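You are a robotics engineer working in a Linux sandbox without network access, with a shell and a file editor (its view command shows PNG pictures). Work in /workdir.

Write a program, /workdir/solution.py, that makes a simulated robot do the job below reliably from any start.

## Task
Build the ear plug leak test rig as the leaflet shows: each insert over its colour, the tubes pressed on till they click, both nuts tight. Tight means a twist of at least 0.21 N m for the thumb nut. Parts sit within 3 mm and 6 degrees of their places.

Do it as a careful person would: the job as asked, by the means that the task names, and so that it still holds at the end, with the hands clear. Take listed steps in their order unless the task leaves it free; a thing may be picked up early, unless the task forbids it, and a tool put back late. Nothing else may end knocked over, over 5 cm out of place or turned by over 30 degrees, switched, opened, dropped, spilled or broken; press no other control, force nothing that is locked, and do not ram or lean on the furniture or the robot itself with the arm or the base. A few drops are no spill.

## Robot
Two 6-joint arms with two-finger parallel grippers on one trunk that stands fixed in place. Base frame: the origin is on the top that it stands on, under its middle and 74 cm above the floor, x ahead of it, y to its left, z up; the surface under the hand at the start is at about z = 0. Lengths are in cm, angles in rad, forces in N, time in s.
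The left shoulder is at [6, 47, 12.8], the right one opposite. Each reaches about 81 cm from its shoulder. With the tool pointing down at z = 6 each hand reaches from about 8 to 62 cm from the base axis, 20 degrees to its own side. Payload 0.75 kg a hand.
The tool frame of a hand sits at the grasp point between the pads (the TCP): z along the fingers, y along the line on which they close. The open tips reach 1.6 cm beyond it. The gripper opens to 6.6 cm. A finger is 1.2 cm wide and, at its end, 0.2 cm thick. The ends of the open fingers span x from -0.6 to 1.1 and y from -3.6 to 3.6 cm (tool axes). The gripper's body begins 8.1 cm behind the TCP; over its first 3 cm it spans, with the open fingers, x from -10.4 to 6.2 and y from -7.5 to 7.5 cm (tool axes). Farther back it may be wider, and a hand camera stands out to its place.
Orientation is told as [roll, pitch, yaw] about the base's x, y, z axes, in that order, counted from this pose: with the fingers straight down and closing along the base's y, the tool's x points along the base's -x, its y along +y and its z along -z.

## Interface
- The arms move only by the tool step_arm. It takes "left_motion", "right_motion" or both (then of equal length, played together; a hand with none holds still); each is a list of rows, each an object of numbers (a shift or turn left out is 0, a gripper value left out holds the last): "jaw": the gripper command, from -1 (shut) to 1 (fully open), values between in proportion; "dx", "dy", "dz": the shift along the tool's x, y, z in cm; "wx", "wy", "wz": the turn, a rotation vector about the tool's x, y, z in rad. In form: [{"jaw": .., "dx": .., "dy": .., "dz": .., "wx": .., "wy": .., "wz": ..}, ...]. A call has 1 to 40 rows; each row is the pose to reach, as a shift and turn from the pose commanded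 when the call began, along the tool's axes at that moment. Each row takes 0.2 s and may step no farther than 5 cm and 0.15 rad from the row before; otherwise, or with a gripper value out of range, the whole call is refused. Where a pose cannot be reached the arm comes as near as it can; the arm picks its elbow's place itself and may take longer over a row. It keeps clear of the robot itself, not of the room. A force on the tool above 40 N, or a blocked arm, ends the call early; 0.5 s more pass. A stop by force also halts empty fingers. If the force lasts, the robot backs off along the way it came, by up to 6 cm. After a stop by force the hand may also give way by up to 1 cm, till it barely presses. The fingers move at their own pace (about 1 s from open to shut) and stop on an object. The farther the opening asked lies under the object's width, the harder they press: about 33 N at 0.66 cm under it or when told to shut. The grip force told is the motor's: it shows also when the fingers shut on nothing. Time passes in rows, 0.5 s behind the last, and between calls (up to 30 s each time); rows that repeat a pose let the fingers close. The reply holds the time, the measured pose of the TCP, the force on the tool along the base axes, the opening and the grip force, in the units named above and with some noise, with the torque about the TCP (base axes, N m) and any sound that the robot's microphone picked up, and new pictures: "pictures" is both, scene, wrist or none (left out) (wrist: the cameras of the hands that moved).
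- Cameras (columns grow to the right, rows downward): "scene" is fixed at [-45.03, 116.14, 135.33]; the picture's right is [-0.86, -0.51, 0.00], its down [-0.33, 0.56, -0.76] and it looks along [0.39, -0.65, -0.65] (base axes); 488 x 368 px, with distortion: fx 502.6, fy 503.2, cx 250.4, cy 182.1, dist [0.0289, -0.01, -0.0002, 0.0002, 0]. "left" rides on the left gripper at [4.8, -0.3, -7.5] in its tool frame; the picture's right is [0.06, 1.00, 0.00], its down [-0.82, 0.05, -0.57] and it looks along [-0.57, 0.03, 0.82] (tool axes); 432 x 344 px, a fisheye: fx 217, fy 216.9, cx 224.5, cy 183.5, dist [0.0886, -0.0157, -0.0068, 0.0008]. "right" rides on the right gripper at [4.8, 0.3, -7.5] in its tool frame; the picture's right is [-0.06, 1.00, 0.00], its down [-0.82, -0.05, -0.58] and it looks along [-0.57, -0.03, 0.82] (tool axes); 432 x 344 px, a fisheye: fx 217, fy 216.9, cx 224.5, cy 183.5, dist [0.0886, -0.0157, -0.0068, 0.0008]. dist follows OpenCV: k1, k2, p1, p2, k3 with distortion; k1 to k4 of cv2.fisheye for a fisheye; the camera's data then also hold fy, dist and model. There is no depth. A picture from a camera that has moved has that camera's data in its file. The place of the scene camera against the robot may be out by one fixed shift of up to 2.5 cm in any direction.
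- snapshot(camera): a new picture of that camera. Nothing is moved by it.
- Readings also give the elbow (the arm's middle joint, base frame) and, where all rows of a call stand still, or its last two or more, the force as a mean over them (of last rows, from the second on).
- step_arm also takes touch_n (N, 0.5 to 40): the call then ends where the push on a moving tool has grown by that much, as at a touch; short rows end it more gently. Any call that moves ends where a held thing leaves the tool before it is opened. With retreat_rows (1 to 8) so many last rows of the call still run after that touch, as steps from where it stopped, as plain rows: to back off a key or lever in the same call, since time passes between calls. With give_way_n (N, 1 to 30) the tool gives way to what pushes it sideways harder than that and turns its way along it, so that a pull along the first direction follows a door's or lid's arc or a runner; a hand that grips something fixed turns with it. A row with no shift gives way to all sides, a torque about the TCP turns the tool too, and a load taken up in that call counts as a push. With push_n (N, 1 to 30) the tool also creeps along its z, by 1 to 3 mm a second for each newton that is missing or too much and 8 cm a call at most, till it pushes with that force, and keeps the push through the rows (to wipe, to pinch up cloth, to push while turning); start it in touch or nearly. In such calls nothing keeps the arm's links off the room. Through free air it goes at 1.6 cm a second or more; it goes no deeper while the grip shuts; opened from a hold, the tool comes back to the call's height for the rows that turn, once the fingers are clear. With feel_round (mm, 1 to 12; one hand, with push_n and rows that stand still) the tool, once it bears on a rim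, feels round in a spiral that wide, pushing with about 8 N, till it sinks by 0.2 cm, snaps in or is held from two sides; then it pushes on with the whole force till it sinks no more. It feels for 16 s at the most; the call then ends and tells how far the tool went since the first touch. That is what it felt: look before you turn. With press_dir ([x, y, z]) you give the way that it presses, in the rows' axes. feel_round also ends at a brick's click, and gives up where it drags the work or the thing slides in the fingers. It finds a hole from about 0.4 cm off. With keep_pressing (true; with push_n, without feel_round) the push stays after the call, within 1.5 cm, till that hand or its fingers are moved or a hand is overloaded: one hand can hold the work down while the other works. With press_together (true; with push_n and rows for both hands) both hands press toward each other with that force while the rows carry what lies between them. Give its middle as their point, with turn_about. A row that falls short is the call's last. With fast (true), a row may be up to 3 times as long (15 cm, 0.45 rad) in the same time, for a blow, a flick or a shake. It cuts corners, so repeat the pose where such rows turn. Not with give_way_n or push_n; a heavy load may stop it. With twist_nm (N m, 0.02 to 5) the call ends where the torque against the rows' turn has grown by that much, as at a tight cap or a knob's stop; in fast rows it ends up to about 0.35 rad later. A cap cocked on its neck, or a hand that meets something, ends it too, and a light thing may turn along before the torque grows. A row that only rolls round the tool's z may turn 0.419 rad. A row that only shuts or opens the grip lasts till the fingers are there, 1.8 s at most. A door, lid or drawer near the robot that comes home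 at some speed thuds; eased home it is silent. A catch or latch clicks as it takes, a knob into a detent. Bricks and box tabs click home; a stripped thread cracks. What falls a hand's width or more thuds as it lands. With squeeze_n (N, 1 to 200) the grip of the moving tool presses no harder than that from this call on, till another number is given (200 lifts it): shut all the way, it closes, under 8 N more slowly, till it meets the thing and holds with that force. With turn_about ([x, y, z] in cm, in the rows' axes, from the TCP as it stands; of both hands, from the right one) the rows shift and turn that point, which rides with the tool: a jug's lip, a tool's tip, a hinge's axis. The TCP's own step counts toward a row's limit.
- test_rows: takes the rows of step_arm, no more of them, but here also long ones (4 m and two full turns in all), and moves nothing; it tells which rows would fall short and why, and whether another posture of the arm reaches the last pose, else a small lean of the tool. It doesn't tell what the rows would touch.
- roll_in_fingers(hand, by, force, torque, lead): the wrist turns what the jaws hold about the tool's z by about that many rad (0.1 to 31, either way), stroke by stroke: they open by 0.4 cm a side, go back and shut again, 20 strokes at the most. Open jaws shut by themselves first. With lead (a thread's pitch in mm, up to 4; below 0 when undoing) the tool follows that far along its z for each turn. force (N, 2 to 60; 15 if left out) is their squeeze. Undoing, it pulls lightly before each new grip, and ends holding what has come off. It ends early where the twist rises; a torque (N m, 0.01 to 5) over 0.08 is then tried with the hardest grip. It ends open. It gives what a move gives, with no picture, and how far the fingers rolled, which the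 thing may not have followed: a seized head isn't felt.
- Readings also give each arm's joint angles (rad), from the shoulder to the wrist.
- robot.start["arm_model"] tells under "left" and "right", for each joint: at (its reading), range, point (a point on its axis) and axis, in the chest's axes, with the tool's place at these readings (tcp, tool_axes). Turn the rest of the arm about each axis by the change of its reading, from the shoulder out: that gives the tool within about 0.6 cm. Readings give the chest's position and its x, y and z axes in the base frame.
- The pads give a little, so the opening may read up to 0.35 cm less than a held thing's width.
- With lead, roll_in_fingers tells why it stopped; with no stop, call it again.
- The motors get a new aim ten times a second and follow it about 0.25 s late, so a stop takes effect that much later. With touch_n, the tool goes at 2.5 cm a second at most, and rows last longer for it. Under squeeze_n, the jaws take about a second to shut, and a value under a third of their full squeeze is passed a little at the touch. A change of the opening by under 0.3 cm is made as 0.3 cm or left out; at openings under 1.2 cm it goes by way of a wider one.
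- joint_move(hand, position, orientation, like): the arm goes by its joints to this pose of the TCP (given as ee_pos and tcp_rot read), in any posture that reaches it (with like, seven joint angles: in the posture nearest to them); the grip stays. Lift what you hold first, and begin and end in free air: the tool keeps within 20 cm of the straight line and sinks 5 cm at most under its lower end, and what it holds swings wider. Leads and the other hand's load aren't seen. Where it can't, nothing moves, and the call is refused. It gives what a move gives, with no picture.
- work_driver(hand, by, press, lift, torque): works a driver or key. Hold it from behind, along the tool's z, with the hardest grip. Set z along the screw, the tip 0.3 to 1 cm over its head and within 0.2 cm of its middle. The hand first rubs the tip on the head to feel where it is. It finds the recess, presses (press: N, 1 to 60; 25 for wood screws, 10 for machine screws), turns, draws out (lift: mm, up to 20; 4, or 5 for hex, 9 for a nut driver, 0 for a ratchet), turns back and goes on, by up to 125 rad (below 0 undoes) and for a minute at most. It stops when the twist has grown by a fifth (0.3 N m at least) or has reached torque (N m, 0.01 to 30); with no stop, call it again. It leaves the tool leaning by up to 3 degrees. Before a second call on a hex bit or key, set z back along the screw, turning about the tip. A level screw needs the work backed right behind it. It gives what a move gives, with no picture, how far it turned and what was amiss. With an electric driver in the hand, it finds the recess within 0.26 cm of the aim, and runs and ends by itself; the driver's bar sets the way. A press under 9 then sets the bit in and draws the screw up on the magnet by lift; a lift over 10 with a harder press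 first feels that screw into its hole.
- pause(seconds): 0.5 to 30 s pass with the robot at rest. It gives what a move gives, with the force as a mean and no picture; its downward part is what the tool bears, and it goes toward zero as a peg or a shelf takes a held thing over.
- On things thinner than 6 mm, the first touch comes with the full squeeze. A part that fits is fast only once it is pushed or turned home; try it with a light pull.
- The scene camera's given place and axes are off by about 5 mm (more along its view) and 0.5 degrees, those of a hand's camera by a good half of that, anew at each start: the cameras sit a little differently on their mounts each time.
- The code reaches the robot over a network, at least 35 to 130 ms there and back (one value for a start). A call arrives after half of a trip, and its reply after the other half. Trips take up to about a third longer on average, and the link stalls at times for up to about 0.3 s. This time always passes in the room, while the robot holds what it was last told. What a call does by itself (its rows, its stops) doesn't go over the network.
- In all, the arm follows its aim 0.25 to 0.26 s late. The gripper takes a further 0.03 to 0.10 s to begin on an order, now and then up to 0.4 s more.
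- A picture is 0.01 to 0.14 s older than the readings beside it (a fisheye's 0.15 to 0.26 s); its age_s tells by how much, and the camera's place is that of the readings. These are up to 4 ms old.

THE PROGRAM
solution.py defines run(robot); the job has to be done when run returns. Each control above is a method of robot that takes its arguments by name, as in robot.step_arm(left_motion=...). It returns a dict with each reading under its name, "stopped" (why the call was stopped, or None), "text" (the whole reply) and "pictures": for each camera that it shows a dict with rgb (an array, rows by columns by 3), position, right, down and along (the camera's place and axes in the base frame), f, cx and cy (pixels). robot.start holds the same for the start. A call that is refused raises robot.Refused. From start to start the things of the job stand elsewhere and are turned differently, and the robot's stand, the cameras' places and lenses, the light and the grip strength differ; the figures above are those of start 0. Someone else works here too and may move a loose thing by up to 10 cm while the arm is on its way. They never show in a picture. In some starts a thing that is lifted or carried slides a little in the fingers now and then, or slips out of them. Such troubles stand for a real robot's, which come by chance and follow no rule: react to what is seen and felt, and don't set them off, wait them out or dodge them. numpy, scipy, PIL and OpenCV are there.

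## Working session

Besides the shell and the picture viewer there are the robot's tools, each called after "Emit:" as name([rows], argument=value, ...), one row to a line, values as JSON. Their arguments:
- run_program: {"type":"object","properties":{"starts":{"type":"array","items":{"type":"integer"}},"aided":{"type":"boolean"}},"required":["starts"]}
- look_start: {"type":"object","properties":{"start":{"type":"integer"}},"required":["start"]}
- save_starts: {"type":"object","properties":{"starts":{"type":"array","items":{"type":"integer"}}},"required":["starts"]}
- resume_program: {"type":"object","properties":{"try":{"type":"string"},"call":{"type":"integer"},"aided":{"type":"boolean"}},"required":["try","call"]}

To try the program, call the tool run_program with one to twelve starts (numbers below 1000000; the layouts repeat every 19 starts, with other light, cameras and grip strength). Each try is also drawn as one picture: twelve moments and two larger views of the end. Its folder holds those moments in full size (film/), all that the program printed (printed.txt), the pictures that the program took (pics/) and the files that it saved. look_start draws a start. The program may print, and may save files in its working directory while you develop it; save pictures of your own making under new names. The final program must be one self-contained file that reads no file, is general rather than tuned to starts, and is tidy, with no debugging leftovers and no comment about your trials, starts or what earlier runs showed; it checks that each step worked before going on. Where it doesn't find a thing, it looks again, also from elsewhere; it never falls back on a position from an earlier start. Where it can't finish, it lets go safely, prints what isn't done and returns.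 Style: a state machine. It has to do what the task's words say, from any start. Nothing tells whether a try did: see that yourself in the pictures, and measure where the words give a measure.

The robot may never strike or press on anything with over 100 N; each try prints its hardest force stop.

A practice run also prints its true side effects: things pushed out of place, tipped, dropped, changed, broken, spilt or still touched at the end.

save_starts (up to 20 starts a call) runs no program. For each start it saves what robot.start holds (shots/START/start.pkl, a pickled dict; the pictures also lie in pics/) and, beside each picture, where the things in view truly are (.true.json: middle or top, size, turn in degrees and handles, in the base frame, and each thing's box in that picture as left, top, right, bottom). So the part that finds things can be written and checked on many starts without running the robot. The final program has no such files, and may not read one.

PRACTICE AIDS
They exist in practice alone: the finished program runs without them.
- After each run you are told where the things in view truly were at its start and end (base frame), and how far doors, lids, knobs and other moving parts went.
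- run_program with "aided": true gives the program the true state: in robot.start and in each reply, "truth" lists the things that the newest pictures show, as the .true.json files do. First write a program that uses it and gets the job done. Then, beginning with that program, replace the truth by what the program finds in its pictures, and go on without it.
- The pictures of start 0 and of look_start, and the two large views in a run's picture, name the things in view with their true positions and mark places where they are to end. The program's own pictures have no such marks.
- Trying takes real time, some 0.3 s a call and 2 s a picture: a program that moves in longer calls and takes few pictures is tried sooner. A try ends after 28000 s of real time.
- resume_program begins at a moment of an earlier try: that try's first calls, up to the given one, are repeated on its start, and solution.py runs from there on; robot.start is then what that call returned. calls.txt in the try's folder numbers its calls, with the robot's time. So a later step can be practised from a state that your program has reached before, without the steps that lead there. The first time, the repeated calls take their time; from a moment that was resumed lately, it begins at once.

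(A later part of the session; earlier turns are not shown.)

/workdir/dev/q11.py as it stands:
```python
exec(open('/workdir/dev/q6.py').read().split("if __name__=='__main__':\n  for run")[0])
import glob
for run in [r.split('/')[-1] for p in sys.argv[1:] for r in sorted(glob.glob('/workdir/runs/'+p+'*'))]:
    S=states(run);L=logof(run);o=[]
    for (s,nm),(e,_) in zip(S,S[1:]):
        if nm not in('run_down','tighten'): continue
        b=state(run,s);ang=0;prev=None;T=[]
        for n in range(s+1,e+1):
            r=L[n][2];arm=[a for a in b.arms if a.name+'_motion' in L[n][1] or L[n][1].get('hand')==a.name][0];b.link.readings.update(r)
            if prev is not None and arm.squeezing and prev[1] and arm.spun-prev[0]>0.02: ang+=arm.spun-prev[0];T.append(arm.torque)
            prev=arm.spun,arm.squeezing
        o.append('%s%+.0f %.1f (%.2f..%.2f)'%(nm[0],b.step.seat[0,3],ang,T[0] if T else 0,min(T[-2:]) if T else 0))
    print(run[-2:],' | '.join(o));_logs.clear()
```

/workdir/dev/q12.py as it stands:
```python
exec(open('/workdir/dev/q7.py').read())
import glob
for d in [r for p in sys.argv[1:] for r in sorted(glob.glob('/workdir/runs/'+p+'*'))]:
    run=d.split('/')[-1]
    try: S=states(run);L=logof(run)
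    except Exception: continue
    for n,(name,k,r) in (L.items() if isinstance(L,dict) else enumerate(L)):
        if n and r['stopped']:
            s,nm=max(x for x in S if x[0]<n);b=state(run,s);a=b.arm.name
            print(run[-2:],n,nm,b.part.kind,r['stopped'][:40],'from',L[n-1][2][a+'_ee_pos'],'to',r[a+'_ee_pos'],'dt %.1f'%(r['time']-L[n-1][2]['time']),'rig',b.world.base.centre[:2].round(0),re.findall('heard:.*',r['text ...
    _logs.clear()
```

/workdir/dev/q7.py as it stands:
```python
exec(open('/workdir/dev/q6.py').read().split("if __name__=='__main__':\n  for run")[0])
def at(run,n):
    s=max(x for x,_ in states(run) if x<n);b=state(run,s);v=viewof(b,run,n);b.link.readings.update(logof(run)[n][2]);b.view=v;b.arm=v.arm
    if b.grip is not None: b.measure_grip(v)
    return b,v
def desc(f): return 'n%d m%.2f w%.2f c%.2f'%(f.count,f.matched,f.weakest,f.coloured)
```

Emit:
run_program(starts=[84,85,86,87,88,89,90,91,92,93,94,95])

```text
start 84: the program ran to its end; ended at 1919 s after 863 calls; force stops 0; side effects: none; picture: runs/060_start84/film.png
truly, at the start (base frame, cm): leak rig base middle [31.9, -7.9, 9.5], turned -88.0 degrees; drip tray middle [22.5, -9.0, 1.3], turned -90.0 degrees; deck plate middle [26.2, 11.2, 0.5], turned 8.0 degrees; canal insert middle [42.7, -17.2, 2.2], turned -153.0 degrees; canal insert middle [38.9, -26.4, 2.2], turned -15.0 degrees; canal insert middle [27.9, 24.5, 2.2], turned 68.0 degrees; clamp bar middle [34.4, -38.4, 0.6], turned -9.0 degrees; water tube middle [27.4, -27.4, 1.5], turned -51.0 degrees; water tube middle [11.4, -29.5, 1.5], turned 131.0 degrees; water tube middle [15.1, -22.4, 1.5], turned -80.0 degrees; thumb nut middle [13.4, -14.4, 0.8], turned -53.0 degrees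; thumb nut middle [9.6, 6.2, 0.8], turned 91.0 degrees; teal swim shirt middle [33.3, 57.0, 3.0], its own corners (two of the hem, then the upper outer ends) [[25.6, 59.1, 0.2], [32.2, 54.1, 0.5], [32.1, 48.4, 0.1], [27.8, 65.9, 0.1]], the middle of its top edge [43.2, 54.5, 0.9], 18% lying open; leak rig leaflet middle [57.9, -4.0, 13.3], turned -91.0 degrees
truly, at the end (base frame, cm): leak rig base middle [32.0, -6.4, 9.5], turned -88.0 degrees; drip tray middle [32.0, -6.5, 2.9], turned -88.0 degrees; deck plate middle [32.0, -6.4, 6.1], turned 92.0 degrees; canal insert middle [31.9, -1.3, 7.8], turned 20.0 degrees; canal insert middle [32.0, -6.5, 7.8], turned 40.0 degrees; canal insert middle [32.2, -11.6, 7.8], turned 69.0 degrees; clamp bar middle [32.1, -6.3, 16.4], turned 92.0 degrees; water tube middle [32.2, -11.6, 11.8], turned 17.0 degrees; water tube middle [32.0, -6.5, 11.8], turned -118.0 degrees; water tube middle [31.9, -1.3, 11.8], turned 47.0 degrees; thumb nut middle [32.3, -16.2, 17.7], turned -179.0 degrees; thumb nut middle [31.7, 3.4, 17.7], turned -44.0 degrees; teal swim shirt middle [33.3, 57.0, 3.0], its own corners (two of the hem, then the upper outer ends) [[25.6, 59.1, 0.2], [32.2, 54.1, 0.5], [32.1, 48.4, 0.1], [27.8, 65.9, 0.1]], the middle of its top edge [43.2, 54.5, 0.9], 18% lying open
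left 0 real 2424 s

start 85: the program ran to its end; ended at 1829 s after 824 calls; force stops 0; side effects: none; picture: runs/060_start85/film.png
truly, at the start (base frame, cm): leak rig base middle [27.1, -4.5, 9.5], turned -89.0 degrees; drip tray middle [16.4, -13.2, 1.3], turned -100.0 degrees; deck plate middle [33.6, 29.0, 0.5], turned -83.0 degrees; canal insert middle [29.8, -35.3, 2.2], turned 169.0 degrees; canal insert middle [-0.9, -15.7, 2.2], turned 7.0 degrees; canal insert middle [25.8, 14.0, 2.2], turned -164.0 degrees; clamp bar middle [44.9, -35.1, 0.6], turned 104.0 degrees; water tube middle [38.9, 5.7, 1.5], turned -18.0 degrees; water tube middle [12.8, -27.3, 1.5], turned -86.0 degrees; water tube middle [31.8, -27.3, 1.5], turned 148.0 degrees; thumb nut middle [-1.7, 7.8, 0.8], turned -173.0 degrees; thumb nut middle [12.5, 12.6, 0.8], turned -175.0 degrees; teal swim shirt middle [28.3, 62.0, 3.0], its own corners (two of the hem, then the upper outer ends) [[20.6, 64.1, 0.2], [27.2, 59.1, 0.5], [27.1, 53.4, 0.1], [22.8, 70.9, 0.1]], the middle of its top edge [38.2, 59.5, 0.9], 18% lying open
truly, at the end (base frame, cm): leak rig base middle [27.5, -4.1, 9.5], turned -90.0 degrees; drip tray middle [27.5, -3.9, 2.9], turned -90.0 degrees; deck plate middle [27.5, -4.1, 6.1], turned -90.0 degrees; canal insert middle [27.6, 1.1, 7.8], turned 44.0 degrees; canal insert middle [27.6, -4.1, 7.8], turned -68.0 degrees; canal insert middle [27.5, -9.3, 7.8], turned 134.0 degrees; clamp bar middle [27.5, -4.1, 16.4], turned -90.0 degrees; water tube middle [27.5, -9.3, 11.8], turned 13.0 degrees; water tube middle [27.6, 1.1, 11.8], turned 29.0 degrees; water tube middle [27.6, -4.1, 11.8], turned 55.0 degrees; thumb nut middle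 [27.4, -13.9, 17.7], turned 119.0 degrees; thumb nut middle [27.5, 5.7, 17.7], turned 95.0 degrees; teal swim shirt middle [28.3, 62.0, 3.0], its own corners (two of the hem, then the upper outer ends) [[20.6, 64.1, 0.2], [27.2, 59.1, 0.5], [27.1, 53.4, 0.1], [22.8, 70.9, 0.1]], the middle of its top edge [38.2, 59.5, 0.9], 18% lying open
left 0 real 2222 s
#166 approach insert: the part is not where it was

start 86: the program ran to its end; ended at 1873 s after 829 calls; force stops 0; side effects: none; picture: runs/060_start86/film.png
truly, at the start (base frame, cm): leak rig base middle [28.8, 0.0, 9.5], turned -92.0 degrees; drip tray middle [13.6, -12.1, 1.3], turned 61.0 degrees; deck plate middle [31.0, 19.8, 0.5], turned -7.0 degrees; canal insert middle [20.7, -23.8, 2.2], turned 100.0 degrees; canal insert middle [20.2, -29.7, 2.2], turned -89.0 degrees; canal insert middle [9.5, 1.7, 2.2], turned -158.0 degrees; clamp bar middle [37.6, -29.2, 0.6], turned 1.0 degrees; water tube middle [17.7, 2.9, 1.5], turned 107.0 degrees; water tube middle [11.3, -26.9, 1.5], turned -68.0 degrees; water tube middle [41.1, -1.6, 1.5], turned -14.0 degrees; thumb nut middle [16.2, 9.2, 0.8], turned -164.0 degrees; thumb nut middle [33.8, 30.0, 0.8], turned -112.0 degrees; leak rig leaflet middle [55.4, -4.0, 13.3], turned -90.0 degrees
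truly, at the end (base frame, cm): leak rig base middle [28.8, 0.1, 9.5], turned -91.0 degrees; drip tray middle [28.7, 0.2, 2.9], turned 88.0 degrees; deck plate middle [28.8, 0.1, 6.1], turned -91.0 degrees; canal insert middle [28.9, 5.3, 7.8], turned 72.0 degrees; canal insert middle [28.8, 0.1, 7.8], turned -178.0 degrees; canal insert middle [28.7, -5.1, 7.8], turned -132.0 degrees; clamp bar middle [28.9, 0.1, 16.4], turned 89.0 degrees; water tube middle [28.7, -5.1, 11.8], turned -168.0 degrees; water tube middle [28.9, 5.3, 11.8], turned 28.0 degrees; water tube middle [28.8, 0.1, 11.8], turned -121.0 degrees; thumb nut middle [28.6, -9.7, 17.7], turned 112.0 degrees; thumb nut middle [29.1, 9.9, 17.7], turned 119.0 degrees; teal swim shirt middle [28.3, 62.0, 3.0], its own corners (two of the hem, then the upper outer ends) [[20.6, 64.1, 0.2], [27.2, 59.1, 0.5], [27.1, 53.4, 0.1], [22.8, 70.9, 0.1]], the middle of its top edge [38.1, 59.5, 0.9], 18% lying open
left 0 real 2308 s
#78 approach deck: the part is not where it was

start 87: the program ran to its end; ended at 1850 s after 832 calls; force stops 0; side effects: none; picture: runs/060_start87/film.png
truly, at the start (base frame, cm): leak rig base middle [27.5, -0.9, 9.5], turned -86.0 degrees; drip tray middle [17.5, -4.0, 1.3], turned -90.0 degrees; deck plate middle [23.8, 20.7, 0.5], turned 160.0 degrees; canal insert middle [25.2, -18.2, 2.2], turned -79.0 degrees; canal insert middle [35.9, -23.7, 2.2], turned -121.0 degrees; canal insert middle [41.4, 30.0, 2.2], turned -80.0 degrees; clamp bar middle [28.1, -40.0, 0.6], turned -20.0 degrees; water tube middle [9.0, -23.4, 1.5], turned -176.0 degrees; water tube middle [7.1, -10.4, 1.5], turned -50.0 degrees; water tube middle [37.9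, 0.6, 1.5], turned 176.0 degrees; thumb nut middle [19.2, 33.7, 0.8], turned 57.0 degrees; thumb nut middle [10.2, -2.8, 0.8], turned 1.0 degrees; teal swim shirt middle [28.3, 62.0, 3.0], its own corners (two of the hem, then the upper outer ends) [[20.6, 64.1, 0.2], [27.2, 59.1, 0.5], [27.1, 53.4, 0.1], [22.8, 70.9, 0.1]], the middle of its top edge [38.2, 59.5, 0.9], 18% lying open; leak rig leaflet middle [53.8, -11.1, 13.3], turned -95.0 degrees
truly, at the end (base frame, cm): leak rig base middle [27.6, -1.1, 9.5], turned -86.0 degrees; drip tray middle [27.7, -1.2, 2.9], turned -86.0 degrees; deck plate middle [27.6, -1.2, 6.1], turned 94.0 degrees; canal insert middle [27.3, 4.0, 7.8], turned -5.0 degrees; canal insert middle [27.6, -1.1, 7.8], turned -66.0 degrees; canal insert middle [27.9, -6.4, 7.8], turned -163.0 degrees; clamp bar middle [27.6, -1.0, 16.4], turned 93.0 degrees; water tube middle [27.6, -1.1, 11.8], turned -116.0 degrees; water tube middle [27.3, 4.0, 11.8], turned -140.0 degrees; water tube middle [27.9, -6.4, 11.8], turned -8.0 degrees; thumb nut middle [28.2, -10.9, 17.7], turned 85.0 degrees; thumb nut middle [27.0, 8.7, 17.7], turned -75.0 degrees; teal swim shirt middle [28.3, 62.0, 3.0], its own corners (two of the hem, then the upper outer ends) [[20.6, 64.1, 0.2], [27.2, 59.1, 0.5], [27.1, 53.4, 0.1], [22.8, 70.9, 0.1]], the middle of its top edge [38.2, 59.5, 0.9], 18% lying open; leak rig leaflet middle [53.8, -11.1, 13.3], turned -95.0 degrees
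left 0 real 2259 s
#54 seat tray: the arm has stopped (stopped in row 8 (right hand): the held thing lef

start 88: the program ran to its end; ended at 1721 s after 813 calls; force stops 0; side effects: none; picture: runs/060_start88/film.png
truly, at the start (base frame, cm): leak rig base middle [28.4, 3.1, 9.5], turned -85.0 degrees; drip tray middle [15.1, -6.9, 1.3], turned -105.0 degrees; deck plate middle [40.1, 1.7, 0.5], turned 84.0 degrees; canal insert middle [19.9, -22.3, 2.2], turned 29.0 degrees; canal insert middle [12.5, -31.6, 2.2], turned 145.0 degrees; canal insert middle [17.7, 14.8, 2.2], turned -137.0 degrees; clamp bar middle [33.0, -28.5, 0.6], turned 0.0 degrees; water tube middle [26.3, -37.8, 1.5], turned -47.0 degrees; water tube middle [40.1, -36.9, 1.5], turned 2.0 degrees; water tube middle [35.9, -19.8, 1.5], turned -136.0 degrees; thumb nut middle [20.9, 30.9, 0.8], turned -6.0 degrees; thumb nut middle [8.3, 6.9, 0.8], turned -58.0 degrees; teal swim shirt middle [28.3, 62.0, 3.0], its own corners (two of the hem, then the upper outer ends) [[20.6, 64.1, 0.2], [27.2, 59.1, 0.5], [27.1, 53.4, 0.1], [22.8, 70.9, 0.1]], the middle of its top edge [38.2, 59.5, 0.9], 18% lying open; leak rig leaflet middle [55.4, -4.0, 13.3], turned -90.0 degrees
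truly, at the end (base frame, cm): leak rig base middle [28.2, 2.8, 9.5], turned -87.0 degrees; drip tray middle [28.2, 2.9, 2.9], turned -87.0 degrees; deck plate middle [28.2, 2.7, 6.1], turned 93.0 degrees; canal insert middle [27.9, 8.0, 7.8], turned 7.0 degrees; canal insert middle [28.2, 2.8, 7.8], turned -75.0 degrees; canal insert middle [28.5, -2.4, 7.8], turned -15.0 degrees; clamp bar middle [28.3, 2.8, 16.4], turned 93.0 degrees; water tube middle [27.9, 8.0, 11.8], turned 34.0 degrees; water tube middle [28.2, 2.8, 11.8], turned 121.0 degrees; water tube middle [28.5, -2.4, 11.8], turned 21.0 degrees; thumb nut middle [28.8, -7.0, 17.7], turned -7.0 degrees; thumb nut middle [27.6, 12.6, 17.7], turned 159.0 degrees; teal swim shirt middle [28.3, 62.0, 3.0], its own corners (two of the hem, then the upper outer ends) [[20.6, 64.1, 0.2], [27.2, 59.1, 0.5], [27.1, 53.4, 0.1], [22.8, 70.9, 0.1]], the middle of its top edge [38.2, 59.5, 0.9], 18% lying open
left 0 real 2126 s

start 89: the program ran to its end; ended at 1862 s after 840 calls; force stops 0; side effects: none; picture: runs/060_start89/film.png
truly, at the start (base frame, cm): leak rig base middle [32.3, -2.6, 9.5], turned -91.0 degrees; drip tray middle [21.5, 5.5, 1.3], turned -96.0 degrees; deck plate middle [12.1, 30.8, 0.5], turned -15.0 degrees; canal insert middle [38.8, -29.4, 2.2], turned 108.0 degrees; canal insert middle [44.9, -0.4, 2.2], turned 162.0 degrees; canal insert middle [42.7, -8.2, 2.2], turned -65.0 degrees; clamp bar middle [39.0, -39.8, 0.6], turned 11.0 degrees; water tube middle [22.2, -19.6, 1.5], turned 12.0 degrees; water tube middle [11.3, -6.9, 1.5], turned -78.0 degrees; water tube middle [35.7, -21.7, 1.5], turned -92.0 degrees; thumb nut middle [44.1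, 9.4, 0.8], turned 98.0 degrees; thumb nut middle [12.4, 9.0, 0.8], turned -10.0 degrees; leak rig leaflet middle [60.2, -4.2, 13.3], turned -90.0 degrees
truly, at the end (base frame, cm): leak rig base middle [32.8, -2.6, 9.5], turned -93.0 degrees; drip tray middle [32.9, -2.6, 2.9], turned -93.0 degrees; deck plate middle [32.8, -2.7, 6.1], turned -93.0 degrees; canal insert middle [33.1, 2.6, 7.8], turned -162.0 degrees; canal insert middle [32.8, -2.7, 7.8], turned -155.0 degrees; canal insert middle [32.5, -7.8, 7.8], turned -53.0 degrees; clamp bar middle [32.9, -2.6, 16.4], turned 87.0 degrees; water tube middle [33.1, 2.6, 11.8], turned -154.0 degrees; water tube middle [32.8, -2.7, 11.8], turned 61.0 degrees; water tube middle [32.5, -7.8, 11.8], turned -168.0 degrees; thumb nut middle [32.3, -12.4, 17.7], turned 10.0 degrees; thumb nut middle [33.3, 7.2, 17.7], turned -105.0 degrees; teal swim shirt middle [33.3, 62.0, 3.0], its own corners (two of the hem, then the upper outer ends) [[25.6, 64.1, 0.2], [32.2, 59.1, 0.5], [32.1, 53.4, 0.1], [27.8, 70.9, 0.1]], the middle of its top edge [43.1, 59.5, 0.9], 18% lying open
left 0 real 2330 s
#104 approach deck: the part is not where it was

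start 90: the program ran to its end; ended at 1915 s after 905 calls; force stops 0; side effects: none; picture: runs/060_start90/film.png
truly, at the start (base frame, cm): leak rig base middle [34.0, 2.4, 9.5], turned 101.0 degrees; drip tray middle [22.5, -9.0, 1.3], turned -90.0 degrees; deck plate middle [26.5, 20.3, 0.5], turned 176.0 degrees; canal insert middle [22.8, -38.9, 2.2], turned -82.0 degrees; canal insert middle [30.8, -18.0, 2.2], turned -23.0 degrees; canal insert middle [10.8, -3.5, 2.2], turned -160.0 degrees; clamp bar middle [43.3, -42.2, 0.6], turned -40.0 degrees; water tube middle [43.7, -24.2, 1.5], turned 152.0 degrees; water tube middle [14.3, -17.9, 1.5], turned -62.0 degrees; water tube middle [46.1, -13.8, 1.5], turned -50.0 degrees; thumb nut middle [28.3, 30.8, 0.8], turned -78.0 degrees; thumb nut middle [22.5, 6.7, 0.8], turned -106.0 degrees; teal swim shirt middle [33.3, 57.0, 3.0], its own corners (two of the hem, then the upper outer ends) [[25.6, 59.1, 0.2], [32.2, 54.1, 0.5], [32.1, 48.4, 0.1], [27.8, 65.9, 0.1]], the middle of its top edge [43.1, 54.5, 0.9], 18% lying open
truly, at the end (base frame, cm): leak rig base middle [33.9, 2.4, 9.5], turned 100.0 degrees; drip tray middle [33.9, 2.2, 2.9], turned -80.0 degrees; deck plate middle [33.8, 2.3, 6.1], turned 100.0 degrees; canal insert middle [34.7, -2.8, 7.8], turned 18.0 degrees; canal insert middle [33.8, 2.3, 7.8], turned 15.0 degrees; canal insert middle [33.0, 7.4, 7.8], turned -165.0 degrees; clamp bar middle [33.8, 2.4, 16.4], turned 100.0 degrees; water tube middle [33.8, 2.4, 11.8], turned -110.0 degrees; water tube middle [34.7, -2.8, 11.8], turned -132.0 degrees; water tube middle [33.0, 7.5, 11.8], turned -5.0 degrees; thumb nut middle [32.2, 12.0, 17.7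], turned 122.0 degrees; thumb nut middle [35.5, -7.3, 17.8], turned -96.0 degrees; teal swim shirt middle [33.3, 57.0, 3.0], its own corners (two of the hem, then the upper outer ends) [[25.6, 59.1, 0.2], [32.2, 54.1, 0.5], [32.1, 48.4, 0.1], [27.8, 65.9, 0.1]], the middle of its top edge [43.1, 54.5, 0.9], 18% lying open
left 0 real 2389 s

start 91: the program ran to its end; ended at 1756 s after 814 calls; force stops 0; side effects: none; picture: runs/060_start91/film.png
truly, at the start (base frame, cm): leak rig base middle [33.0, -4.0, 9.5], turned -90.0 degrees; drip tray middle [23.9, -5.2, 1.3], turned -91.0 degrees; deck plate middle [41.0, 32.5, 0.5], turned -7.0 degrees; canal insert middle [20.8, -19.1, 2.2], turned 16.0 degrees; canal insert middle [13.2, -19.3, 2.2], turned 19.0 degrees; canal insert middle [45.3, 11.3, 2.2], turned -154.0 degrees; clamp bar middle [39.5, -32.3, 0.6], turned -13.0 degrees; water tube middle [12.6, -31.3, 1.5], turned -153.0 degrees; water tube middle [37.1, -23.8, 1.5], turned -77.0 degrees; water tube middle [44.3, -0.8, 1.5], turned -95.0 degrees; thumb nut middle [27.1, 14.5, 0.8], turned -55.0 degrees; thumb nut middle [15.7, 0.5, 0.8], turned -35.0 degrees; leak rig leaflet middle [60.4, -4.0, 13.3], turned -90.0 degrees
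truly, at the end (base frame, cm): leak rig base middle [33.1, -4.0, 9.5], turned -91.0 degrees; drip tray middle [33.1, -4.0, 2.9], turned -91.0 degrees; deck plate middle [33.0, -4.0, 6.1], turned -91.0 degrees; canal insert middle [33.1, 1.1, 7.8], turned 10.0 degrees; canal insert middle [33.0, -4.0, 7.8], turned -1.0 degrees; canal insert middle [33.0, -9.2, 7.8], turned 165.0 degrees; clamp bar middle [33.1, -4.1, 16.4], turned 89.0 degrees; water tube middle [33.1, 1.1, 11.8], turned -151.0 degrees; water tube middle [33.0, -4.0, 11.8], turned -121.0 degrees; water tube middle [33.0, -9.2, 11.8], turned -165.0 degrees; thumb nut middle [32.9, -13.8, 17.7], turned -110.0 degrees; thumb nut middle [33.2, 5.8, 17.7], turned -67.0 degrees; teal swim shirt middle [33.3, 62.0, 3.0], its own corners (two of the hem, then the upper outer ends) [[25.6, 64.1, 0.2], [32.2, 59.1, 0.5], [32.1, 53.4, 0.1], [27.8, 70.9, 0.1]], the middle of its top edge [43.2, 59.5, 0.9], 18% lying open
left 0 real 2179 s

start 92: the program ran to its end; ended at 2032 s after 1005 calls; force stops 0; side effects: none; picture: runs/060_start92/film.png
truly, at the start (base frame, cm): leak rig base middle [31.3, -0.8, 9.5], turned -105.0 degrees; drip tray middle [12.7, 1.5, 1.3], turned 55.0 degrees; deck plate middle [30.1, 17.2, 0.5], turned 2.0 degrees; canal insert middle [37.8, -35.8, 2.2], turned -95.0 degrees; canal insert middle [18.4, -35.4, 2.2], turned -58.0 degrees; canal insert middle [23.6, 25.9, 2.2], turned -3.0 degrees; clamp bar middle [35.9, -28.6, 0.6], turned 0.0 degrees; water tube middle [26.6, -41.1, 1.5], turned 32.0 degrees; water tube middle [5.7, -21.9, 1.5], turned 90.0 degrees; water tube middle [17.0, -19.8, 1.5], turned -49.0 degrees; thumb nut middle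 [35.1, 27.5, 0.8], turned 171.0 degrees; thumb nut middle [11.8, 22.4, 0.8], turned -46.0 degrees; teal swim shirt middle [28.3, 62.0, 3.0], its own corners (two of the hem, then the upper outer ends) [[20.6, 64.1, 0.2], [27.2, 59.1, 0.5], [27.1, 53.4, 0.1], [22.8, 70.9, 0.1]], the middle of its top edge [38.1, 59.5, 0.9], 18% lying open
truly, at the end (base frame, cm): leak rig base middle [31.3, -0.5, 9.5], turned -103.0 degrees; drip tray middle [31.4, -0.4, 2.9], turned 77.0 degrees; deck plate middle [31.3, -0.5, 6.1], turned -103.0 degrees; canal insert middle [32.5, 4.6, 7.8], turned -68.0 degrees; canal insert middle [31.3, -0.5, 7.8], turned -154.0 degrees; canal insert middle [30.1, -5.6, 7.8], turned -11.0 degrees; clamp bar middle [31.4, -0.5, 16.4], turned 77.0 degrees; water tube middle [32.5, 4.6, 11.8], turned -155.0 degrees; water tube middle [31.3, -0.5, 11.8], turned 58.0 degrees; water tube middle [30.1, -5.6, 11.8], turned 2.0 degrees; thumb nut middle [33.6, 9.0, 17.7], turned 99.0 degrees; thumb nut middle [29.1, -10.1, 17.7], turned -106.0 degrees; teal swim shirt middle [28.3, 62.0, 3.0], its own corners (two of the hem, then the upper outer ends) [[20.6, 64.1, 0.2], [27.2, 59.1, 0.5], [27.1, 53.4, 0.1], [22.8, 70.9, 0.1]], the middle of its top edge [38.1, 59.5, 0.9], 18% lying open
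left 0 real 2407 s
#204 seat tray: the part does not go in

start 93: the program ran to its end; ended at 2061 s after 899 calls; force stops 0; side effects: none; picture: runs/060_start93/film.png
truly, at the start (base frame, cm): leak rig base middle [27.7, -1.9, 9.5], turned -96.0 degrees; drip tray middle [14.6, -0.6, 1.3], turned -67.0 degrees; deck plate middle [29.4, 15.6, 0.5], turned 2.0 degrees; canal insert middle [9.6, -20.1, 2.2], turned -12.0 degrees; canal insert middle [34.7, -20.9, 2.2], turned -36.0 degrees; canal insert middle [16.3, -15.1, 2.2], turned 6.0 degrees; clamp bar middle [30.0, -30.3, 0.6], turned 3.0 degrees; water tube middle [42.1, -21.6, 1.5], turned 161.0 degrees; water tube middle [11.2, -31.0, 1.5], turned 55.0 degrees; water tube middle [40.1, -1.0, 1.5], turned 23.0 degrees; thumb nut middle [22.2, 24.8, 0.8], turned -154.0 degrees; thumb nut middle [6.9, 22.2, 0.8], turned 124.0 degrees; leak rig leaflet middle [55.4, -4.0, 13.3], turned -90.0 degrees
truly, at the end (base frame, cm): leak rig base middle [27.7, -1.7, 9.5], turned -96.0 degrees; drip tray middle [27.7, -1.8, 2.9], turned -96.0 degrees; deck plate middle [27.8, -1.8, 6.1], turned -96.0 degrees; canal insert middle [28.2, 3.4, 7.8], turned -77.0 degrees; canal insert middle [27.8, -1.8, 7.8], turned 13.0 degrees; canal insert middle [27.3, -6.9, 7.8], turned -3.0 degrees; clamp bar middle [27.8, -1.7, 16.4], turned 84.0 degrees; water tube middle [28.2, 3.4, 11.8], turned 23.0 degrees; water tube middle [27.8, -1.8, 11.8], turned 54.0 degrees; water tube middle [27.3, -6.9, 11.8], turned 10.0 degrees; thumb nut middle [28.7, 8.1, 17.7], turned 79.0 degrees; thumb nut middle [26.8, -11.5, 17.7], turned -178.0 degrees; teal swim shirt middle [28.3, 62.0, 3.0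], its own corners (two of the hem, then the upper outer ends) [[20.6, 64.1, 0.2], [27.2, 59.1, 0.5], [27.1, 53.4, 0.1], [22.8, 70.9, 0.1]], the middle of its top edge [38.1, 59.5, 0.9], 18% lying open
left 0 real 2410 s
#77 grasp tray: the fingers did not close on the part

start 94: the program ran to its end; ended at 2021 s after 905 calls; force stops 0; side effects: none; picture: runs/060_start94/film.png
truly, at the start (base frame, cm): leak rig base middle [33.0, -9.0, 9.5], turned -90.0 degrees; drip tray middle [3.2, -28.1, 1.3], turned 49.0 degrees; deck plate middle [31.4, 14.6, 0.5], turned 23.0 degrees; canal insert middle [23.1, -10.4, 2.2], turned 69.0 degrees; canal insert middle [13.0, -3.2, 2.2], turned -12.0 degrees; canal insert middle [46.0, -1.4, 2.2], turned -176.0 degrees; clamp bar middle [36.9, -31.8, 0.6], turned -3.0 degrees; water tube middle [23.7, -45.0, 1.5], turned 167.0 degrees; water tube middle [44.5, -39.2, 1.5], turned -85.0 degrees; water tube middle [43.8, -18.8, 1.5], turned -71.0 degrees; thumb nut middle [24.4, 27.6, 0.8], turned 160.0 degrees; thumb nut middle [12.4, 3.6, 0.8], turned 143.0 degrees; teal swim shirt middle [33.3, 57.0, 3.0], its own corners (two of the hem, then the upper outer ends) [[25.6, 59.1, 0.2], [32.2, 54.1, 0.5], [32.1, 48.4, 0.1], [27.8, 65.9, 0.1]], the middle of its top edge [43.2, 54.5, 0.9], 18% lying open
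truly, at the end (base frame, cm): leak rig base middle [32.5, -6.7, 9.5], turned -92.0 degrees; drip tray middle [32.6, -6.6, 2.9], turned 88.0 degrees; deck plate middle [32.4, -6.6, 6.1], turned -92.0 degrees; canal insert middle [32.6, -1.4, 7.8], turned -15.0 degrees; canal insert middle [32.4, -6.6, 7.8], turned -35.0 degrees; canal insert middle [32.3, -11.8, 7.8], turned 154.0 degrees; clamp bar middle [32.5, -6.7, 16.4], turned 88.0 degrees; water tube middle [32.6, -1.4, 11.8], turned -147.0 degrees; water tube middle [32.4, -6.6, 11.8], turned 66.0 degrees; water tube middle [32.3, -11.8, 11.8], turned 13.0 degrees; thumb nut middle [32.7, 3.1, 17.7], turned 91.0 degrees; thumb nut middle [32.2, -16.5, 17.7], turned 80.0 degrees; teal swim shirt middle [33.3, 57.0, 3.0], its own corners (two of the hem, then the upper outer ends) [[25.6, 59.1, 0.2], [32.2, 54.1, 0.5], [32.1, 48.4, 0.1], [27.8, 65.9, 0.1]], the middle of its top edge [43.2, 54.5, 0.9], 18% lying open
left 0 real 2428 s
#77 arrive tray: the part has slid in the fingers, or its place has moved
#159 approach deck: the part is not where it was

start 95: the program ran to its end; ended at 1766 s after 806 calls; force stops 0; side effects: none; picture: runs/060_start95/film.png
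truly, at the start (base frame, cm): leak rig base middle [32.3, -1.0, 9.5], turned -80.0 degrees; drip tray middle [17.8, 3.5, 1.3], turned -78.0 degrees; deck plate middle [35.0, 16.0, 0.5], turned 0.0 degrees; canal insert middle [6.1, -7.5, 2.2], turned -169.0 degrees; canal insert middle [27.0, -17.4, 2.2], turned -14.0 degrees; canal insert middle [36.4, 26.8, 2.2], turned -58.0 degrees; clamp bar middle [41.6, -35.2, 0.6], turned 74.0 degrees; water tube middle [45.5, 7.4, 1.5], turned 37.0 degrees; water tube middle [45.1, -2.0, 1.5], turned -97.0 degrees; water tube middle [17.5, -37.2, 1.5], turned 165.0 degrees; thumb nut middle [29.2, 24.5, 0.8], turned 117.0 degrees; thumb nut middle [12.8, 17.3, 0.8], turned -146.0 degrees; leak rig leaflet middle [60.4, -4.0, 13.3], turned -90.0 degrees
truly, at the end (base frame, cm): leak rig base middle [32.3, -0.8, 9.5], turned -82.0 degrees; drip tray middle [32.4, -0.9, 2.9], turned -82.0 degrees; deck plate middle [32.2, -0.9, 6.1], turned 98.0 degrees; canal insert middle [31.5, 4.2, 7.8], turned -146.0 degrees; canal insert middle [32.2, -0.9, 7.8], turned -5.0 degrees; canal insert middle [33.0, -6.1, 7.8], turned -72.0 degrees; clamp bar middle [32.3, -0.8, 16.4], turned 98.0 degrees; water tube middle [32.2, -0.9, 11.8], turned -67.0 degrees; water tube middle [33.0, -6.1, 11.8], turned 22.0 degrees; water tube middle [31.5, 4.2, 11.8], turned -140.0 degrees; thumb nut middle [33.7, -10.5, 17.7], turned 160.0 degrees; thumb nut middle [30.8, 8.9, 17.7], turned 104.0 degrees; teal swim shirt middle [33.3, 62.0, 3.0], its own corners (two of the hem, then the upper outer ends) [[25.6, 64.1, 0.2], [32.2, 59.1, 0.5], [32.1, 53.4, 0.1], [27.8, 70.9, 0.1]], the middle of its top edge [43.2, 59.5, 0.9], 18% lying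 open
left 0 real 2153 s
```

```bash
cd /workdir && cp -r src src_good060 && python dev/q11.py 060 2>&1 | tail -30; python dev/q12.py 060 | tail -30
```

```text
84 r-10 34.9 (0.02..0.02) | r+10 34.9 (0.02..0.04) | t+10 4.6 (0.05..0.14) | t-10 4.1 (0.08..0.32) | t+10 0.2 (0.09..0.34)
85 r-10 34.9 (0.04..0.05) | r+10 34.9 (0.03..0.01) | t+10 3.9 (0.04..0.15) | t-10 4.2 (0.11..0.32) | t+10 0.1 (0.23..0.33)
86 r-10 34.9 (0.03..-0.00) | r+10 34.9 (0.02..0.02) | t+10 3.6 (0.03..0.11) | t-10 4.6 (0.07..0.32) | t+10 0.4 (0.33..0.34)
87 r-10 34.9 (0.02..0.05) | r+10 34.9 (0.04..0.02) | t+10 3.4 (0.02..0.11) | t-10 3.5 (0.08..0.31) | t+10 0.2 (0.20..0.37)
88 r-10 34.9 (0.07..0.00) | r+10 34.9 (0.02..-0.02) | t+10 4.9 (0.07..0.13) | t-10 3.9 (0.06..0.32) | t+10 0.1 (0.49..0.49)
89 r-10 34.9 (0.06..0.02) | r+10 34.9 (0.04..0.03) | t+10 4.5 (0.05..0.12) | t-10 4.7 (0.07..0.32) | t+10 0.1 (0.35..0.35)
90 r-10 34.9 (0.00..0.02) | r+10 34.9 (0.04..0.01) | t+10 5.2 (0.07..0.12) | t-10 7.1 (0.02..0.41) | t+10 0.1 (0.25..0.37)
91 r-10 34.9 (0.05..0.04) | r+10 34.9 (0.04..0.03) | t+10 4.0 (0.03..0.11) | t-10 3.4 (0.08..0.31) | t+10 0.3 (0.09..0.32)
92 r-10 34.9 (0.02..0.02) | r+10 34.9 (0.06..0.05) | t+10 3.2 (0.06..0.13) | t-10 3.8 (0.06..0.41) | t+10 0.4 (0.32..0.41)
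93 r-10 34.9 (0.03..0.03) | r+10 34.9 (-0.00..0.01) | t+10 3.2 (0.05..0.11) | t-10 4.6 (0.04..0.34) | t+10 0.4 (0.35..0.39)
94 r-10 34.9 (0.03..0.06) | r+10 34.9 (0.01..-0.01) | t+10 3.7 (0.04..0.13) | t-10 3.7 (0.03..0.31) | t+10 0.1 (0.40..0.38)
95 r-10 34.9 (0.06..0.04) | r+10 34.9 (0.03..0.03) | t+10 3.1 (0.08..0.11) | t-10 4.8 (0.03..0.39) | t+10 0.1 (0.44..0.44)
87 54 seat tray stopped in row 8 (right hand): the held  from [27.55, -0.92, 14.77] to [27.6, -1.09, 12.91] dt 2.7 rig [27. -1.] ['heard: thud']
```

```bash
cd /workdir && cat src/50_world.py
```

```text
# ------------------------------------------------------------------------------------- world

@dataclass(eq=False)
class Body:
    kind: str
    tone: str
    pose: np.ndarray
    seat: np.ndarray = None  # its pose on the base, once it is part of the rig
    fallen: bool = False     # it may lie on something else
    sightings: list = field(default_factory=list)  # (arm, joints, mount, fit) since it last moved

    def __post_init__(self):
        self.shape = SHAPES[self.kind]

    @property
    def centre(self):
        return apply(self.pose, self.shape.skin.mean(0))

    def freedom(self):
        """How far it may be from its reckoned pose: turns about the x, y and z of the table, and shifts along them."""
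        lean = 1.0 if self.fallen and self.kind not in TIPPED else 1e-5
        return lean, lean, 1.0, 30, 30, 30 if self.fallen else 1e-5

    def settle(self):
        """Takes a fallen thing to rest on the bare table, unless it shows to lie higher."""
        pose, rest, skin = self.pose, RESTING[self.kind][0], self.shape.skin
        if self.kind not in TIPPED:
            x, y = (self.pose @ inv(rest))[:2, 0]
            pose = shift(*self.centre[:2]) @ turn(z=np.arctan2(y, x)) @ rest
        pose = shift(z=-apply(pose, skin)[:, 2].min()) @ pose
        if (apply(self.pose, skin) - apply(pose, skin))[:, 2].max() < 0.6:
            self.pose, self.fallen = pose, False

    def evidence(self):
        return sum(fit.count * (fit.matched - 0.25) for *_, fit in self.sightings)

    def is_near(self, pose):
        """Whether the pose lies within 3 mm and 6 degrees of this one."""
        swing = untwist(inv(self.pose) @ pose)[:3 if self.shape.boxes else 2]
        return norm(apply(pose, self.shape.skin.mean(0)) - self.centre) < 0.3 and norm(swing) < 0.1


# How each thing lies on the table: its pose from the middle of its footprint, and that footprint.
LYING_TUBE = shift(x=-4.0, z=1.55) @ turn(y=np.pi / 2)
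LEANING_LEAFLET = shift(y=-4.0) @ turn(x=1.222)
RESTING = {"leaflet": (LEANING_LEAFLET, 42.0, 8.0), "deck": (np.eye(4), 22.4, 5.0), "bar": (np.eye(4), 22.4, 4.0),
           "tray": (np.eye(4), 15.6, 4.4), "tube": (LYING_TUBE, 8.0, 3.2), "insert": (np.eye(4), 3.4, 3.4),
           "nut": (np.eye(4), 2.6, 2.6)}
TIPPED = {"insert": (53, 90, 122.5), "nut": (90, 180)}  # the other tilts at which a part comes to rest, in degrees
INVENTORY = [(kind, "grey") for kind in ("leaflet", "deck", "bar", "tray", "tube", "tube", "tube")]
INVENTORY += [("insert", colour) for colour in LABELS] + [("nut", "brass")] * 2
CELL = 0.4
GRID = np.stack(np.meshgrid(np.arange(-16, 68, CELL), np.arange(-64, 64, CELL), [1.0]), -1)[:, :, 0]


def resting_poses(kind):
    """For each way in which a thing can lie, the usual one first: the poses about the origin that differ."""
    rest, length, width = RESTING[kind]
    ways = [[turn(z=yaw) @ rest for yaw in np.arange(1 if length == width else 8) * np.pi / 8]]
    for tilt in TIPPED.get(kind, ()):
        skin = apply(turn(y=np.radians(tilt)), SHAPES[kind].skin)
        rest = shift(-skin[:, 0].mean(), 0, -skin[:, 2].min()) @ turn(y=np.radians(tilt))
        ways.append([turn(z=yaw) @ rest for yaw in np.arange(1 if tilt == 180 else 8) * np.pi / 4])
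    return ways


class TopView:
    """Several views merged into a plan of the table, to find things by their footprints."""

    def __init__(self, views, tall):
        cells = GRID.reshape(-1, 3)
        self.votes = {name: np.zeros(len(cells)) for name in [*TONES, "dark", "all"]}
        for view in views:
            camera = view.camera()
            local = apply(inv(camera), cells)
            pixels = view.project(local)
            seen = (local[:, 2] > 0) & view.pick(view.clear, pixels) & (norm(local) < 2.2 * camera[2, 3])
            for body in tall:
                eye = apply(inv(body.pose), camera[:3, 3])
                seen[seen] = ~body.shape.hides(eye, apply(inv(body.pose), cells[seen]), grow=0.5)
            weight = seen * (camera[2, 3] / norm(local)) ** 4
            tones = view.pick(view.tones, pixels)
            for name, index in TONE_INDEX.items():
                self.votes[name] += weight * (tones == index)
            self.votes["dark"] += weight * (tones == TONE_INDEX["grey"]) * (view.pick(view.colour, pixels)[:, 2] < -0.3)
            self.votes["all"] += weight
        self.known = self.votes["all"] > 0

    def erase(self, body):
        self.known &= body.shape.distance(apply(inv(body.pose), GRID.reshape(-1, 3))) > 0.8

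    def candidates(self, kind, tone, count):
        """The likeliest resting poses of a thing, best first."""
        rest, length, width = RESTING[kind]
        votes = {"bar": self.votes["dark"], "deck": self.votes["grey"] - self.votes["dark"]}.get(kind, self.votes[tone])
        share = (self.known * votes / (self.votes["all"] + 1e-9)).reshape(GRID.shape[:2]).astype(np.float32)
        known = self.known.reshape(share.shape).astype(np.float32)
        reach = int((np.hypot(length, width) / 2 + 2.5) / CELL)
        x, y = np.meshgrid(*[CELL * np.arange(-reach, reach + 1)] * 2)
        yaws = [0.0] if length == width else np.arange(-np.pi, 0, 2.0 / max(length, 15))
        best, best_yaw = np.zeros(share.shape), np.zeros(share.shape)
        for yaw in yaws:
            along, across = x * np.cos(yaw) + y * np.sin(yaw), y * np.cos(yaw) - x * np.sin(yaw)
            outside = np.maximum(abs(along) - length / 2, abs(across) - width / 2)
            border = (outside > 0.3) & (outside < 1.8) & ((across < 0) | (kind != "leaflet"))
            inner, outer = ((zone / zone.sum()).astype(np.float32) for zone in (outside < 0, border))
            blur = [cv2.filter2D(layer, -1, zone, borderType=cv2.BORDER_CONSTANT)
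                    for layer, zone in ((share, inner), (known, inner), (share, outer), (known, outer))]
            score = blur[0] / np.maximum(blur[1], 0.75) - blur[2] / np.maximum(blur[3], 0.5)
            best_yaw[score > best] = yaw
            best = np.maximum(best, score)
        for _ in range(count):
            cell = np.unravel_index(best.argmax(), best.shape)
            if best[cell] < 0.4:
                return
            yield shift(*GRID[cell][:2]) @ turn(z=best_yaw[cell]) @ rest
            best[norm(GRID - GRID[cell]) < 0.3 * length + 2] = 0


class World:
    """Where the things are, and the calibration of both arms, from all the pictures so far."""

    def __init__(self, arms):
        self.arms = arms
        self.base = None
        self.bodies = []   # the base and every part that is not in a hand
        self.retired = []  # things as they lay before they moved: these still calibrate
        self.unfound = list(INVENTORY)
        self.last_seen = {}

    def loose(self, kind, tone):
        return [body for body in self.bodies if (body.kind, body.tone) == (kind, tone) and body.seat is None]

    def seated(self, kind, seat):
        """The part of this kind that stands at the seat, or None."""
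        return next((body for body in self.bodies
                     if body.kind == kind and body.seat is not None and norm((body.seat - seat)[:2, 3]) < 1), None)

    def fitter(self, view, body, doubt=0.4, tilt=0.015, camera=None):
        """The fitter for a standing thing near its known pose."""
        to_camera = inv(view.camera() if camera is None else camera)
        blockers = [(other.shape, to_camera @ other.pose) for other in self.bodies if other is not body] + view.loads
        yaw = min(1.5 * doubt / np.ptp(body.shape.skin, axis=0).max(), 0.3)
        axes = to_camera @ shift(*body.centre[:2], body.pose[2, 3])
        sigma = (tilt, tilt, yaw, doubt, doubt, min(doubt, 0.3 + 10 * tilt))
        return Fitter(view, body.shape, body.tone, to_camera @ body.pose, axes, sigma, blockers)

    def note(self, view, body, fit):
        body.sightings.append((view.arm, view.joints, view.mount, fit))

    def forget(self, body):
        """The thing has moved or may have: its earlier sightings no longer place it."""
        if body.sightings:
            self.retired.append(copy.copy(body))
        body.sightings = []

    def solve(self, rounds=2):
        """Gauss-Newton over the calibration and the poses of all things seen on the table."""
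        things = [body for body in self.bodies + self.retired if body.sightings]
        slot = {arm: 18 * k + np.arange(18) for k, arm in enumerate(self.arms)}
        size = 18 * len(self.arms)
        for _ in range(rounds):
            hessian = np.diag(np.hstack([CALIBRATION_SIGMA] * len(self.arms) + [body.freedom() for body in things]) ** -2)
            gradient = hessian @ np.r_[np.concatenate([arm.errors for arm in self.arms]), np.zeros(6 * len(things))]
            for k, body in enumerate(things):
                to_body, sliding = adjoint(inv(body.pose)), adjoint(shift(*body.centre))
                for arm, joints, mount, fit in body.sightings:
                    camera, by_errors = arm.camera(joints, mount)
                    miss = untwist(inv(fit.pose) @ inv(camera) @ body.pose) - fit.target
                    jacobian = to_body @ np.hstack([-by_errors, sliding])
                    weighted = jacobian.T @ fit.information / (1 + miss @ fit.information @ miss / 16)
                    index = np.r_[slot[arm], size + 6 * k + np.arange(6)]
                    hessian[np.ix_(index, index)] += weighted @ jacobian
                    gradient[index] += weighted @ miss
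            step = -np.linalg.solve(hessian, gradient)
            for arm in self.arms:
                arm.errors = arm.errors + step[slot[arm]]
            for body, move in zip(things, step[size:].reshape(-1, 6)):
                body.pose = shift(*body.centre) @ twist(move) @ shift(*-body.centre) @ body.pose
        self.move_rig(self.base.pose)

    def move_rig(self, pose):
        self.base.pose = pose
        for body in self.bodies:
            if body.seat is not None:
                body.pose = self.base.pose @ body.seat

    @staticmethod
    def bases_from_labels(view):
        """The poses of the base that pairs of blue and green patches suggest."""
        camera = view.camera()
        cells = GRID.reshape(-1, 3) + (0, 0, BASE_TOP - 1.0)
        local = apply(inv(camera), cells)
        pixels = view.project(local)
        tones = np.where(view.pick(view.clear, pixels) & (norm(local) < 55), view.pick(view.tones, pixels), 0)
        spots = []
        for colour in ("blue", "green"):
            patches = (tones == TONE_INDEX[colour]).reshape(GRID.shape[:2]).astype(np.uint8)
            _, _, stats, middles = cv2.connectedComponentsWithStats(cv2.dilate(patches, np.ones((3, 3))))
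            spots.append(GRID[0, 0, :2] + CELL * middles[1:][stats[1:, cv2.CC_STAT_AREA] > 25])
        return [shift(*(blue + green) / 2) @ turn(z=np.arctan2(*(green - blue)[::-1])) @ shift(y=-LABEL_Y)
                for blue, green in itertools.product(*spots) if abs(norm(green - blue) - 10.4) < 1.5]

    def find_base(self, views):
        """Locks on to the base by its labels, which gives the first calibration."""
        for view in views:
            for pose in self.bases_from_labels(view):
                fit = self.fitter(view, Body("base", "grey", pose), 0.5, 0.04).run(thorough=True)
                if fit.good() and fit.count > 120 and fit.matched > 0.7:
                    if self.base is None:
                        self.base = Body("base", "grey", pose)
                        self.bodies.insert(0, self.base)
                    self.note(view, self.base, fit)
                    self.solve(4)
                    break

    def join(self, plate):
        """A plate on the posts has no play, so its edges count as the base's from now on."""
        self.bodies.remove(plate)
        self.base.shape = self.base.shape.topped_with(plate.shape, plate.seat[2, 3])

    def refind_base(self, view):
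        """Moves the rig to another place, if the view shows it there clearly better."""
        known, unmoved = self.base.pose, self.fitter(view, self.base).run()
        for pose in [known] + self.bases_from_labels(view):
            self.move_rig(pose)
            fit = self.fitter(view, self.base, 1.0).run(thorough=True)
            if fit.sure() and fit.beats(unmoved):
                self.forget(self.base)
                self.note(view, self.base, fit)
                self.solve(4)
                return
        self.move_rig(known)

    def sight(self, views, body, doubt, tilt=0.015):
        """Notes the thing in each view that shows it well; tells in how many it should have shown."""
        chances = 0
        for view in sorted(views, key=lambda view: norm(view.camera()[:3, 3] - body.centre)):
            camera = view.camera()
            local = apply(inv(camera), body.centre)
            if norm(local) < 2.2 * camera[2, 3] and (body.kind in ("base", "leaflet") or
                                                     view.pick(view.clear, view.project(local))):
                fit = self.fitter(view, body, doubt, tilt).run()
                chances += fit.count >= 20
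                if fit.good():
                    self.note(view, body, fit)
        return chances

    def recognise(self, views, guess):
        """Adds a thing near the guess if the views bear it out, and gives it. A fallen one may lie any way up."""
        trials, doubt, tilt = [guess], 2.0 if guess.kind == "leaflet" else 0.7, 0.015
        if guess.fallen and guess.kind in TIPPED:
            trials = [Body(guess.kind, guess.tone, shift(*guess.centre[:2]) @ pose, fallen=True)
                      for way in resting_poses(guess.kind) for pose in way]
        elif guess.fallen:
            doubt, tilt = 1.2, 0.08
        chances = {body: self.sight(views, body, doubt, tilt) for body in trials}
        body = max(trials, key=Body.evidence)
        if not any(fit.whole for *_, fit in body.sightings) or len(body.sightings) < 0.4 * chances[body]:
            return None
        self.unfound.remove((body.kind, body.tone))
        self.bodies.append(body)
        self.solve(3)
        if body.fallen:
            body.settle()
            self.solve()
        return body

    def detect(self, views, wanted, fallen=False):
        """Adds those of the wanted things that the views show, and gives them."""
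        plan = TopView(views, [body for body in self.bodies if body.kind in ("base", "leaflet") or body.seat is not None])
        for body in self.bodies:
            plan.erase(body)
        found = []
        for (kind, tone), count in Counter(wanted).items():
            for pose in plan.candidates(kind, tone, count + 3):
                if count and (body := self.recognise(views, Body(kind, tone, pose, fallen=fallen))):
                    plan.erase(body)
                    found.append(body)
                    count -= 1
        return found

    def resight(self, views):
        """Fits everything afresh in the views, now that the calibration is better."""
        for body in self.bodies:
            earlier, body.sightings = body.sightings, []
            self.sight(views, body, 0.3)
            body.sightings = body.sightings or earlier
        self.solve(3)

    def update(self, view):
        """Checks the standing things against a new view. Gives those that it showed; drops those that are gone."""
        camera, shown = view.camera(), []
        for body in [body for body in self.bodies if body.seat is None and norm(body.centre - camera[:3, 3]) < 42]:
            fitter = self.fitter(view, body)
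            fit = fitter.run()
            if fit.plausible():
                miss = untwist(inv(fit.pose) @ fitter.guess) - fit.target
                moved = miss @ fit.information @ miss > 60
                if moved and not (fit.sure() if body is self.base else fit.good()):
                    continue
                if moved:
                    self.forget(body)
                if fit.good():
                    self.note(view, body, fit)
                if fit.good() or body is not self.base:
                    shown.append(body)
            elif (body.kind in WIDTH and fitter.share(fitter.guess, "table") > 0.6
                  and norm(body.centre - camera[:3, 3]) < 2 * camera[2, 3]):
                self.lose(body)
        self.solve()
        return shown

    def base_as_seen(self, view):
        """The base's pose as the newest view has it: the calibration leaves a millimetre or so in each posture."""
        fit, to_camera = self.base.sightings[-1][-1], inv(view.camera())
        miss = untwist(inv(fit.pose) @ to_camera @ self.base.pose) - fit.target
        scatter = adjoint(inv(fit.pose)) * ([0.004] * 3 + [0.15] * 3)
        gain = scatter @ scatter.T @ fit.information
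        return self.base.pose @ twist(-np.linalg.solve(np.eye(6) + gain, gain @ miss))

    def remove(self, body):
        self.forget(body)
        self.bodies.remove(body)

    def lose(self, body):
        if body in self.bodies:
            self.remove(body)
        self.unfound.append((body.kind, body.tone))
        self.last_seen[body.kind, body.tone] = body.centre
```

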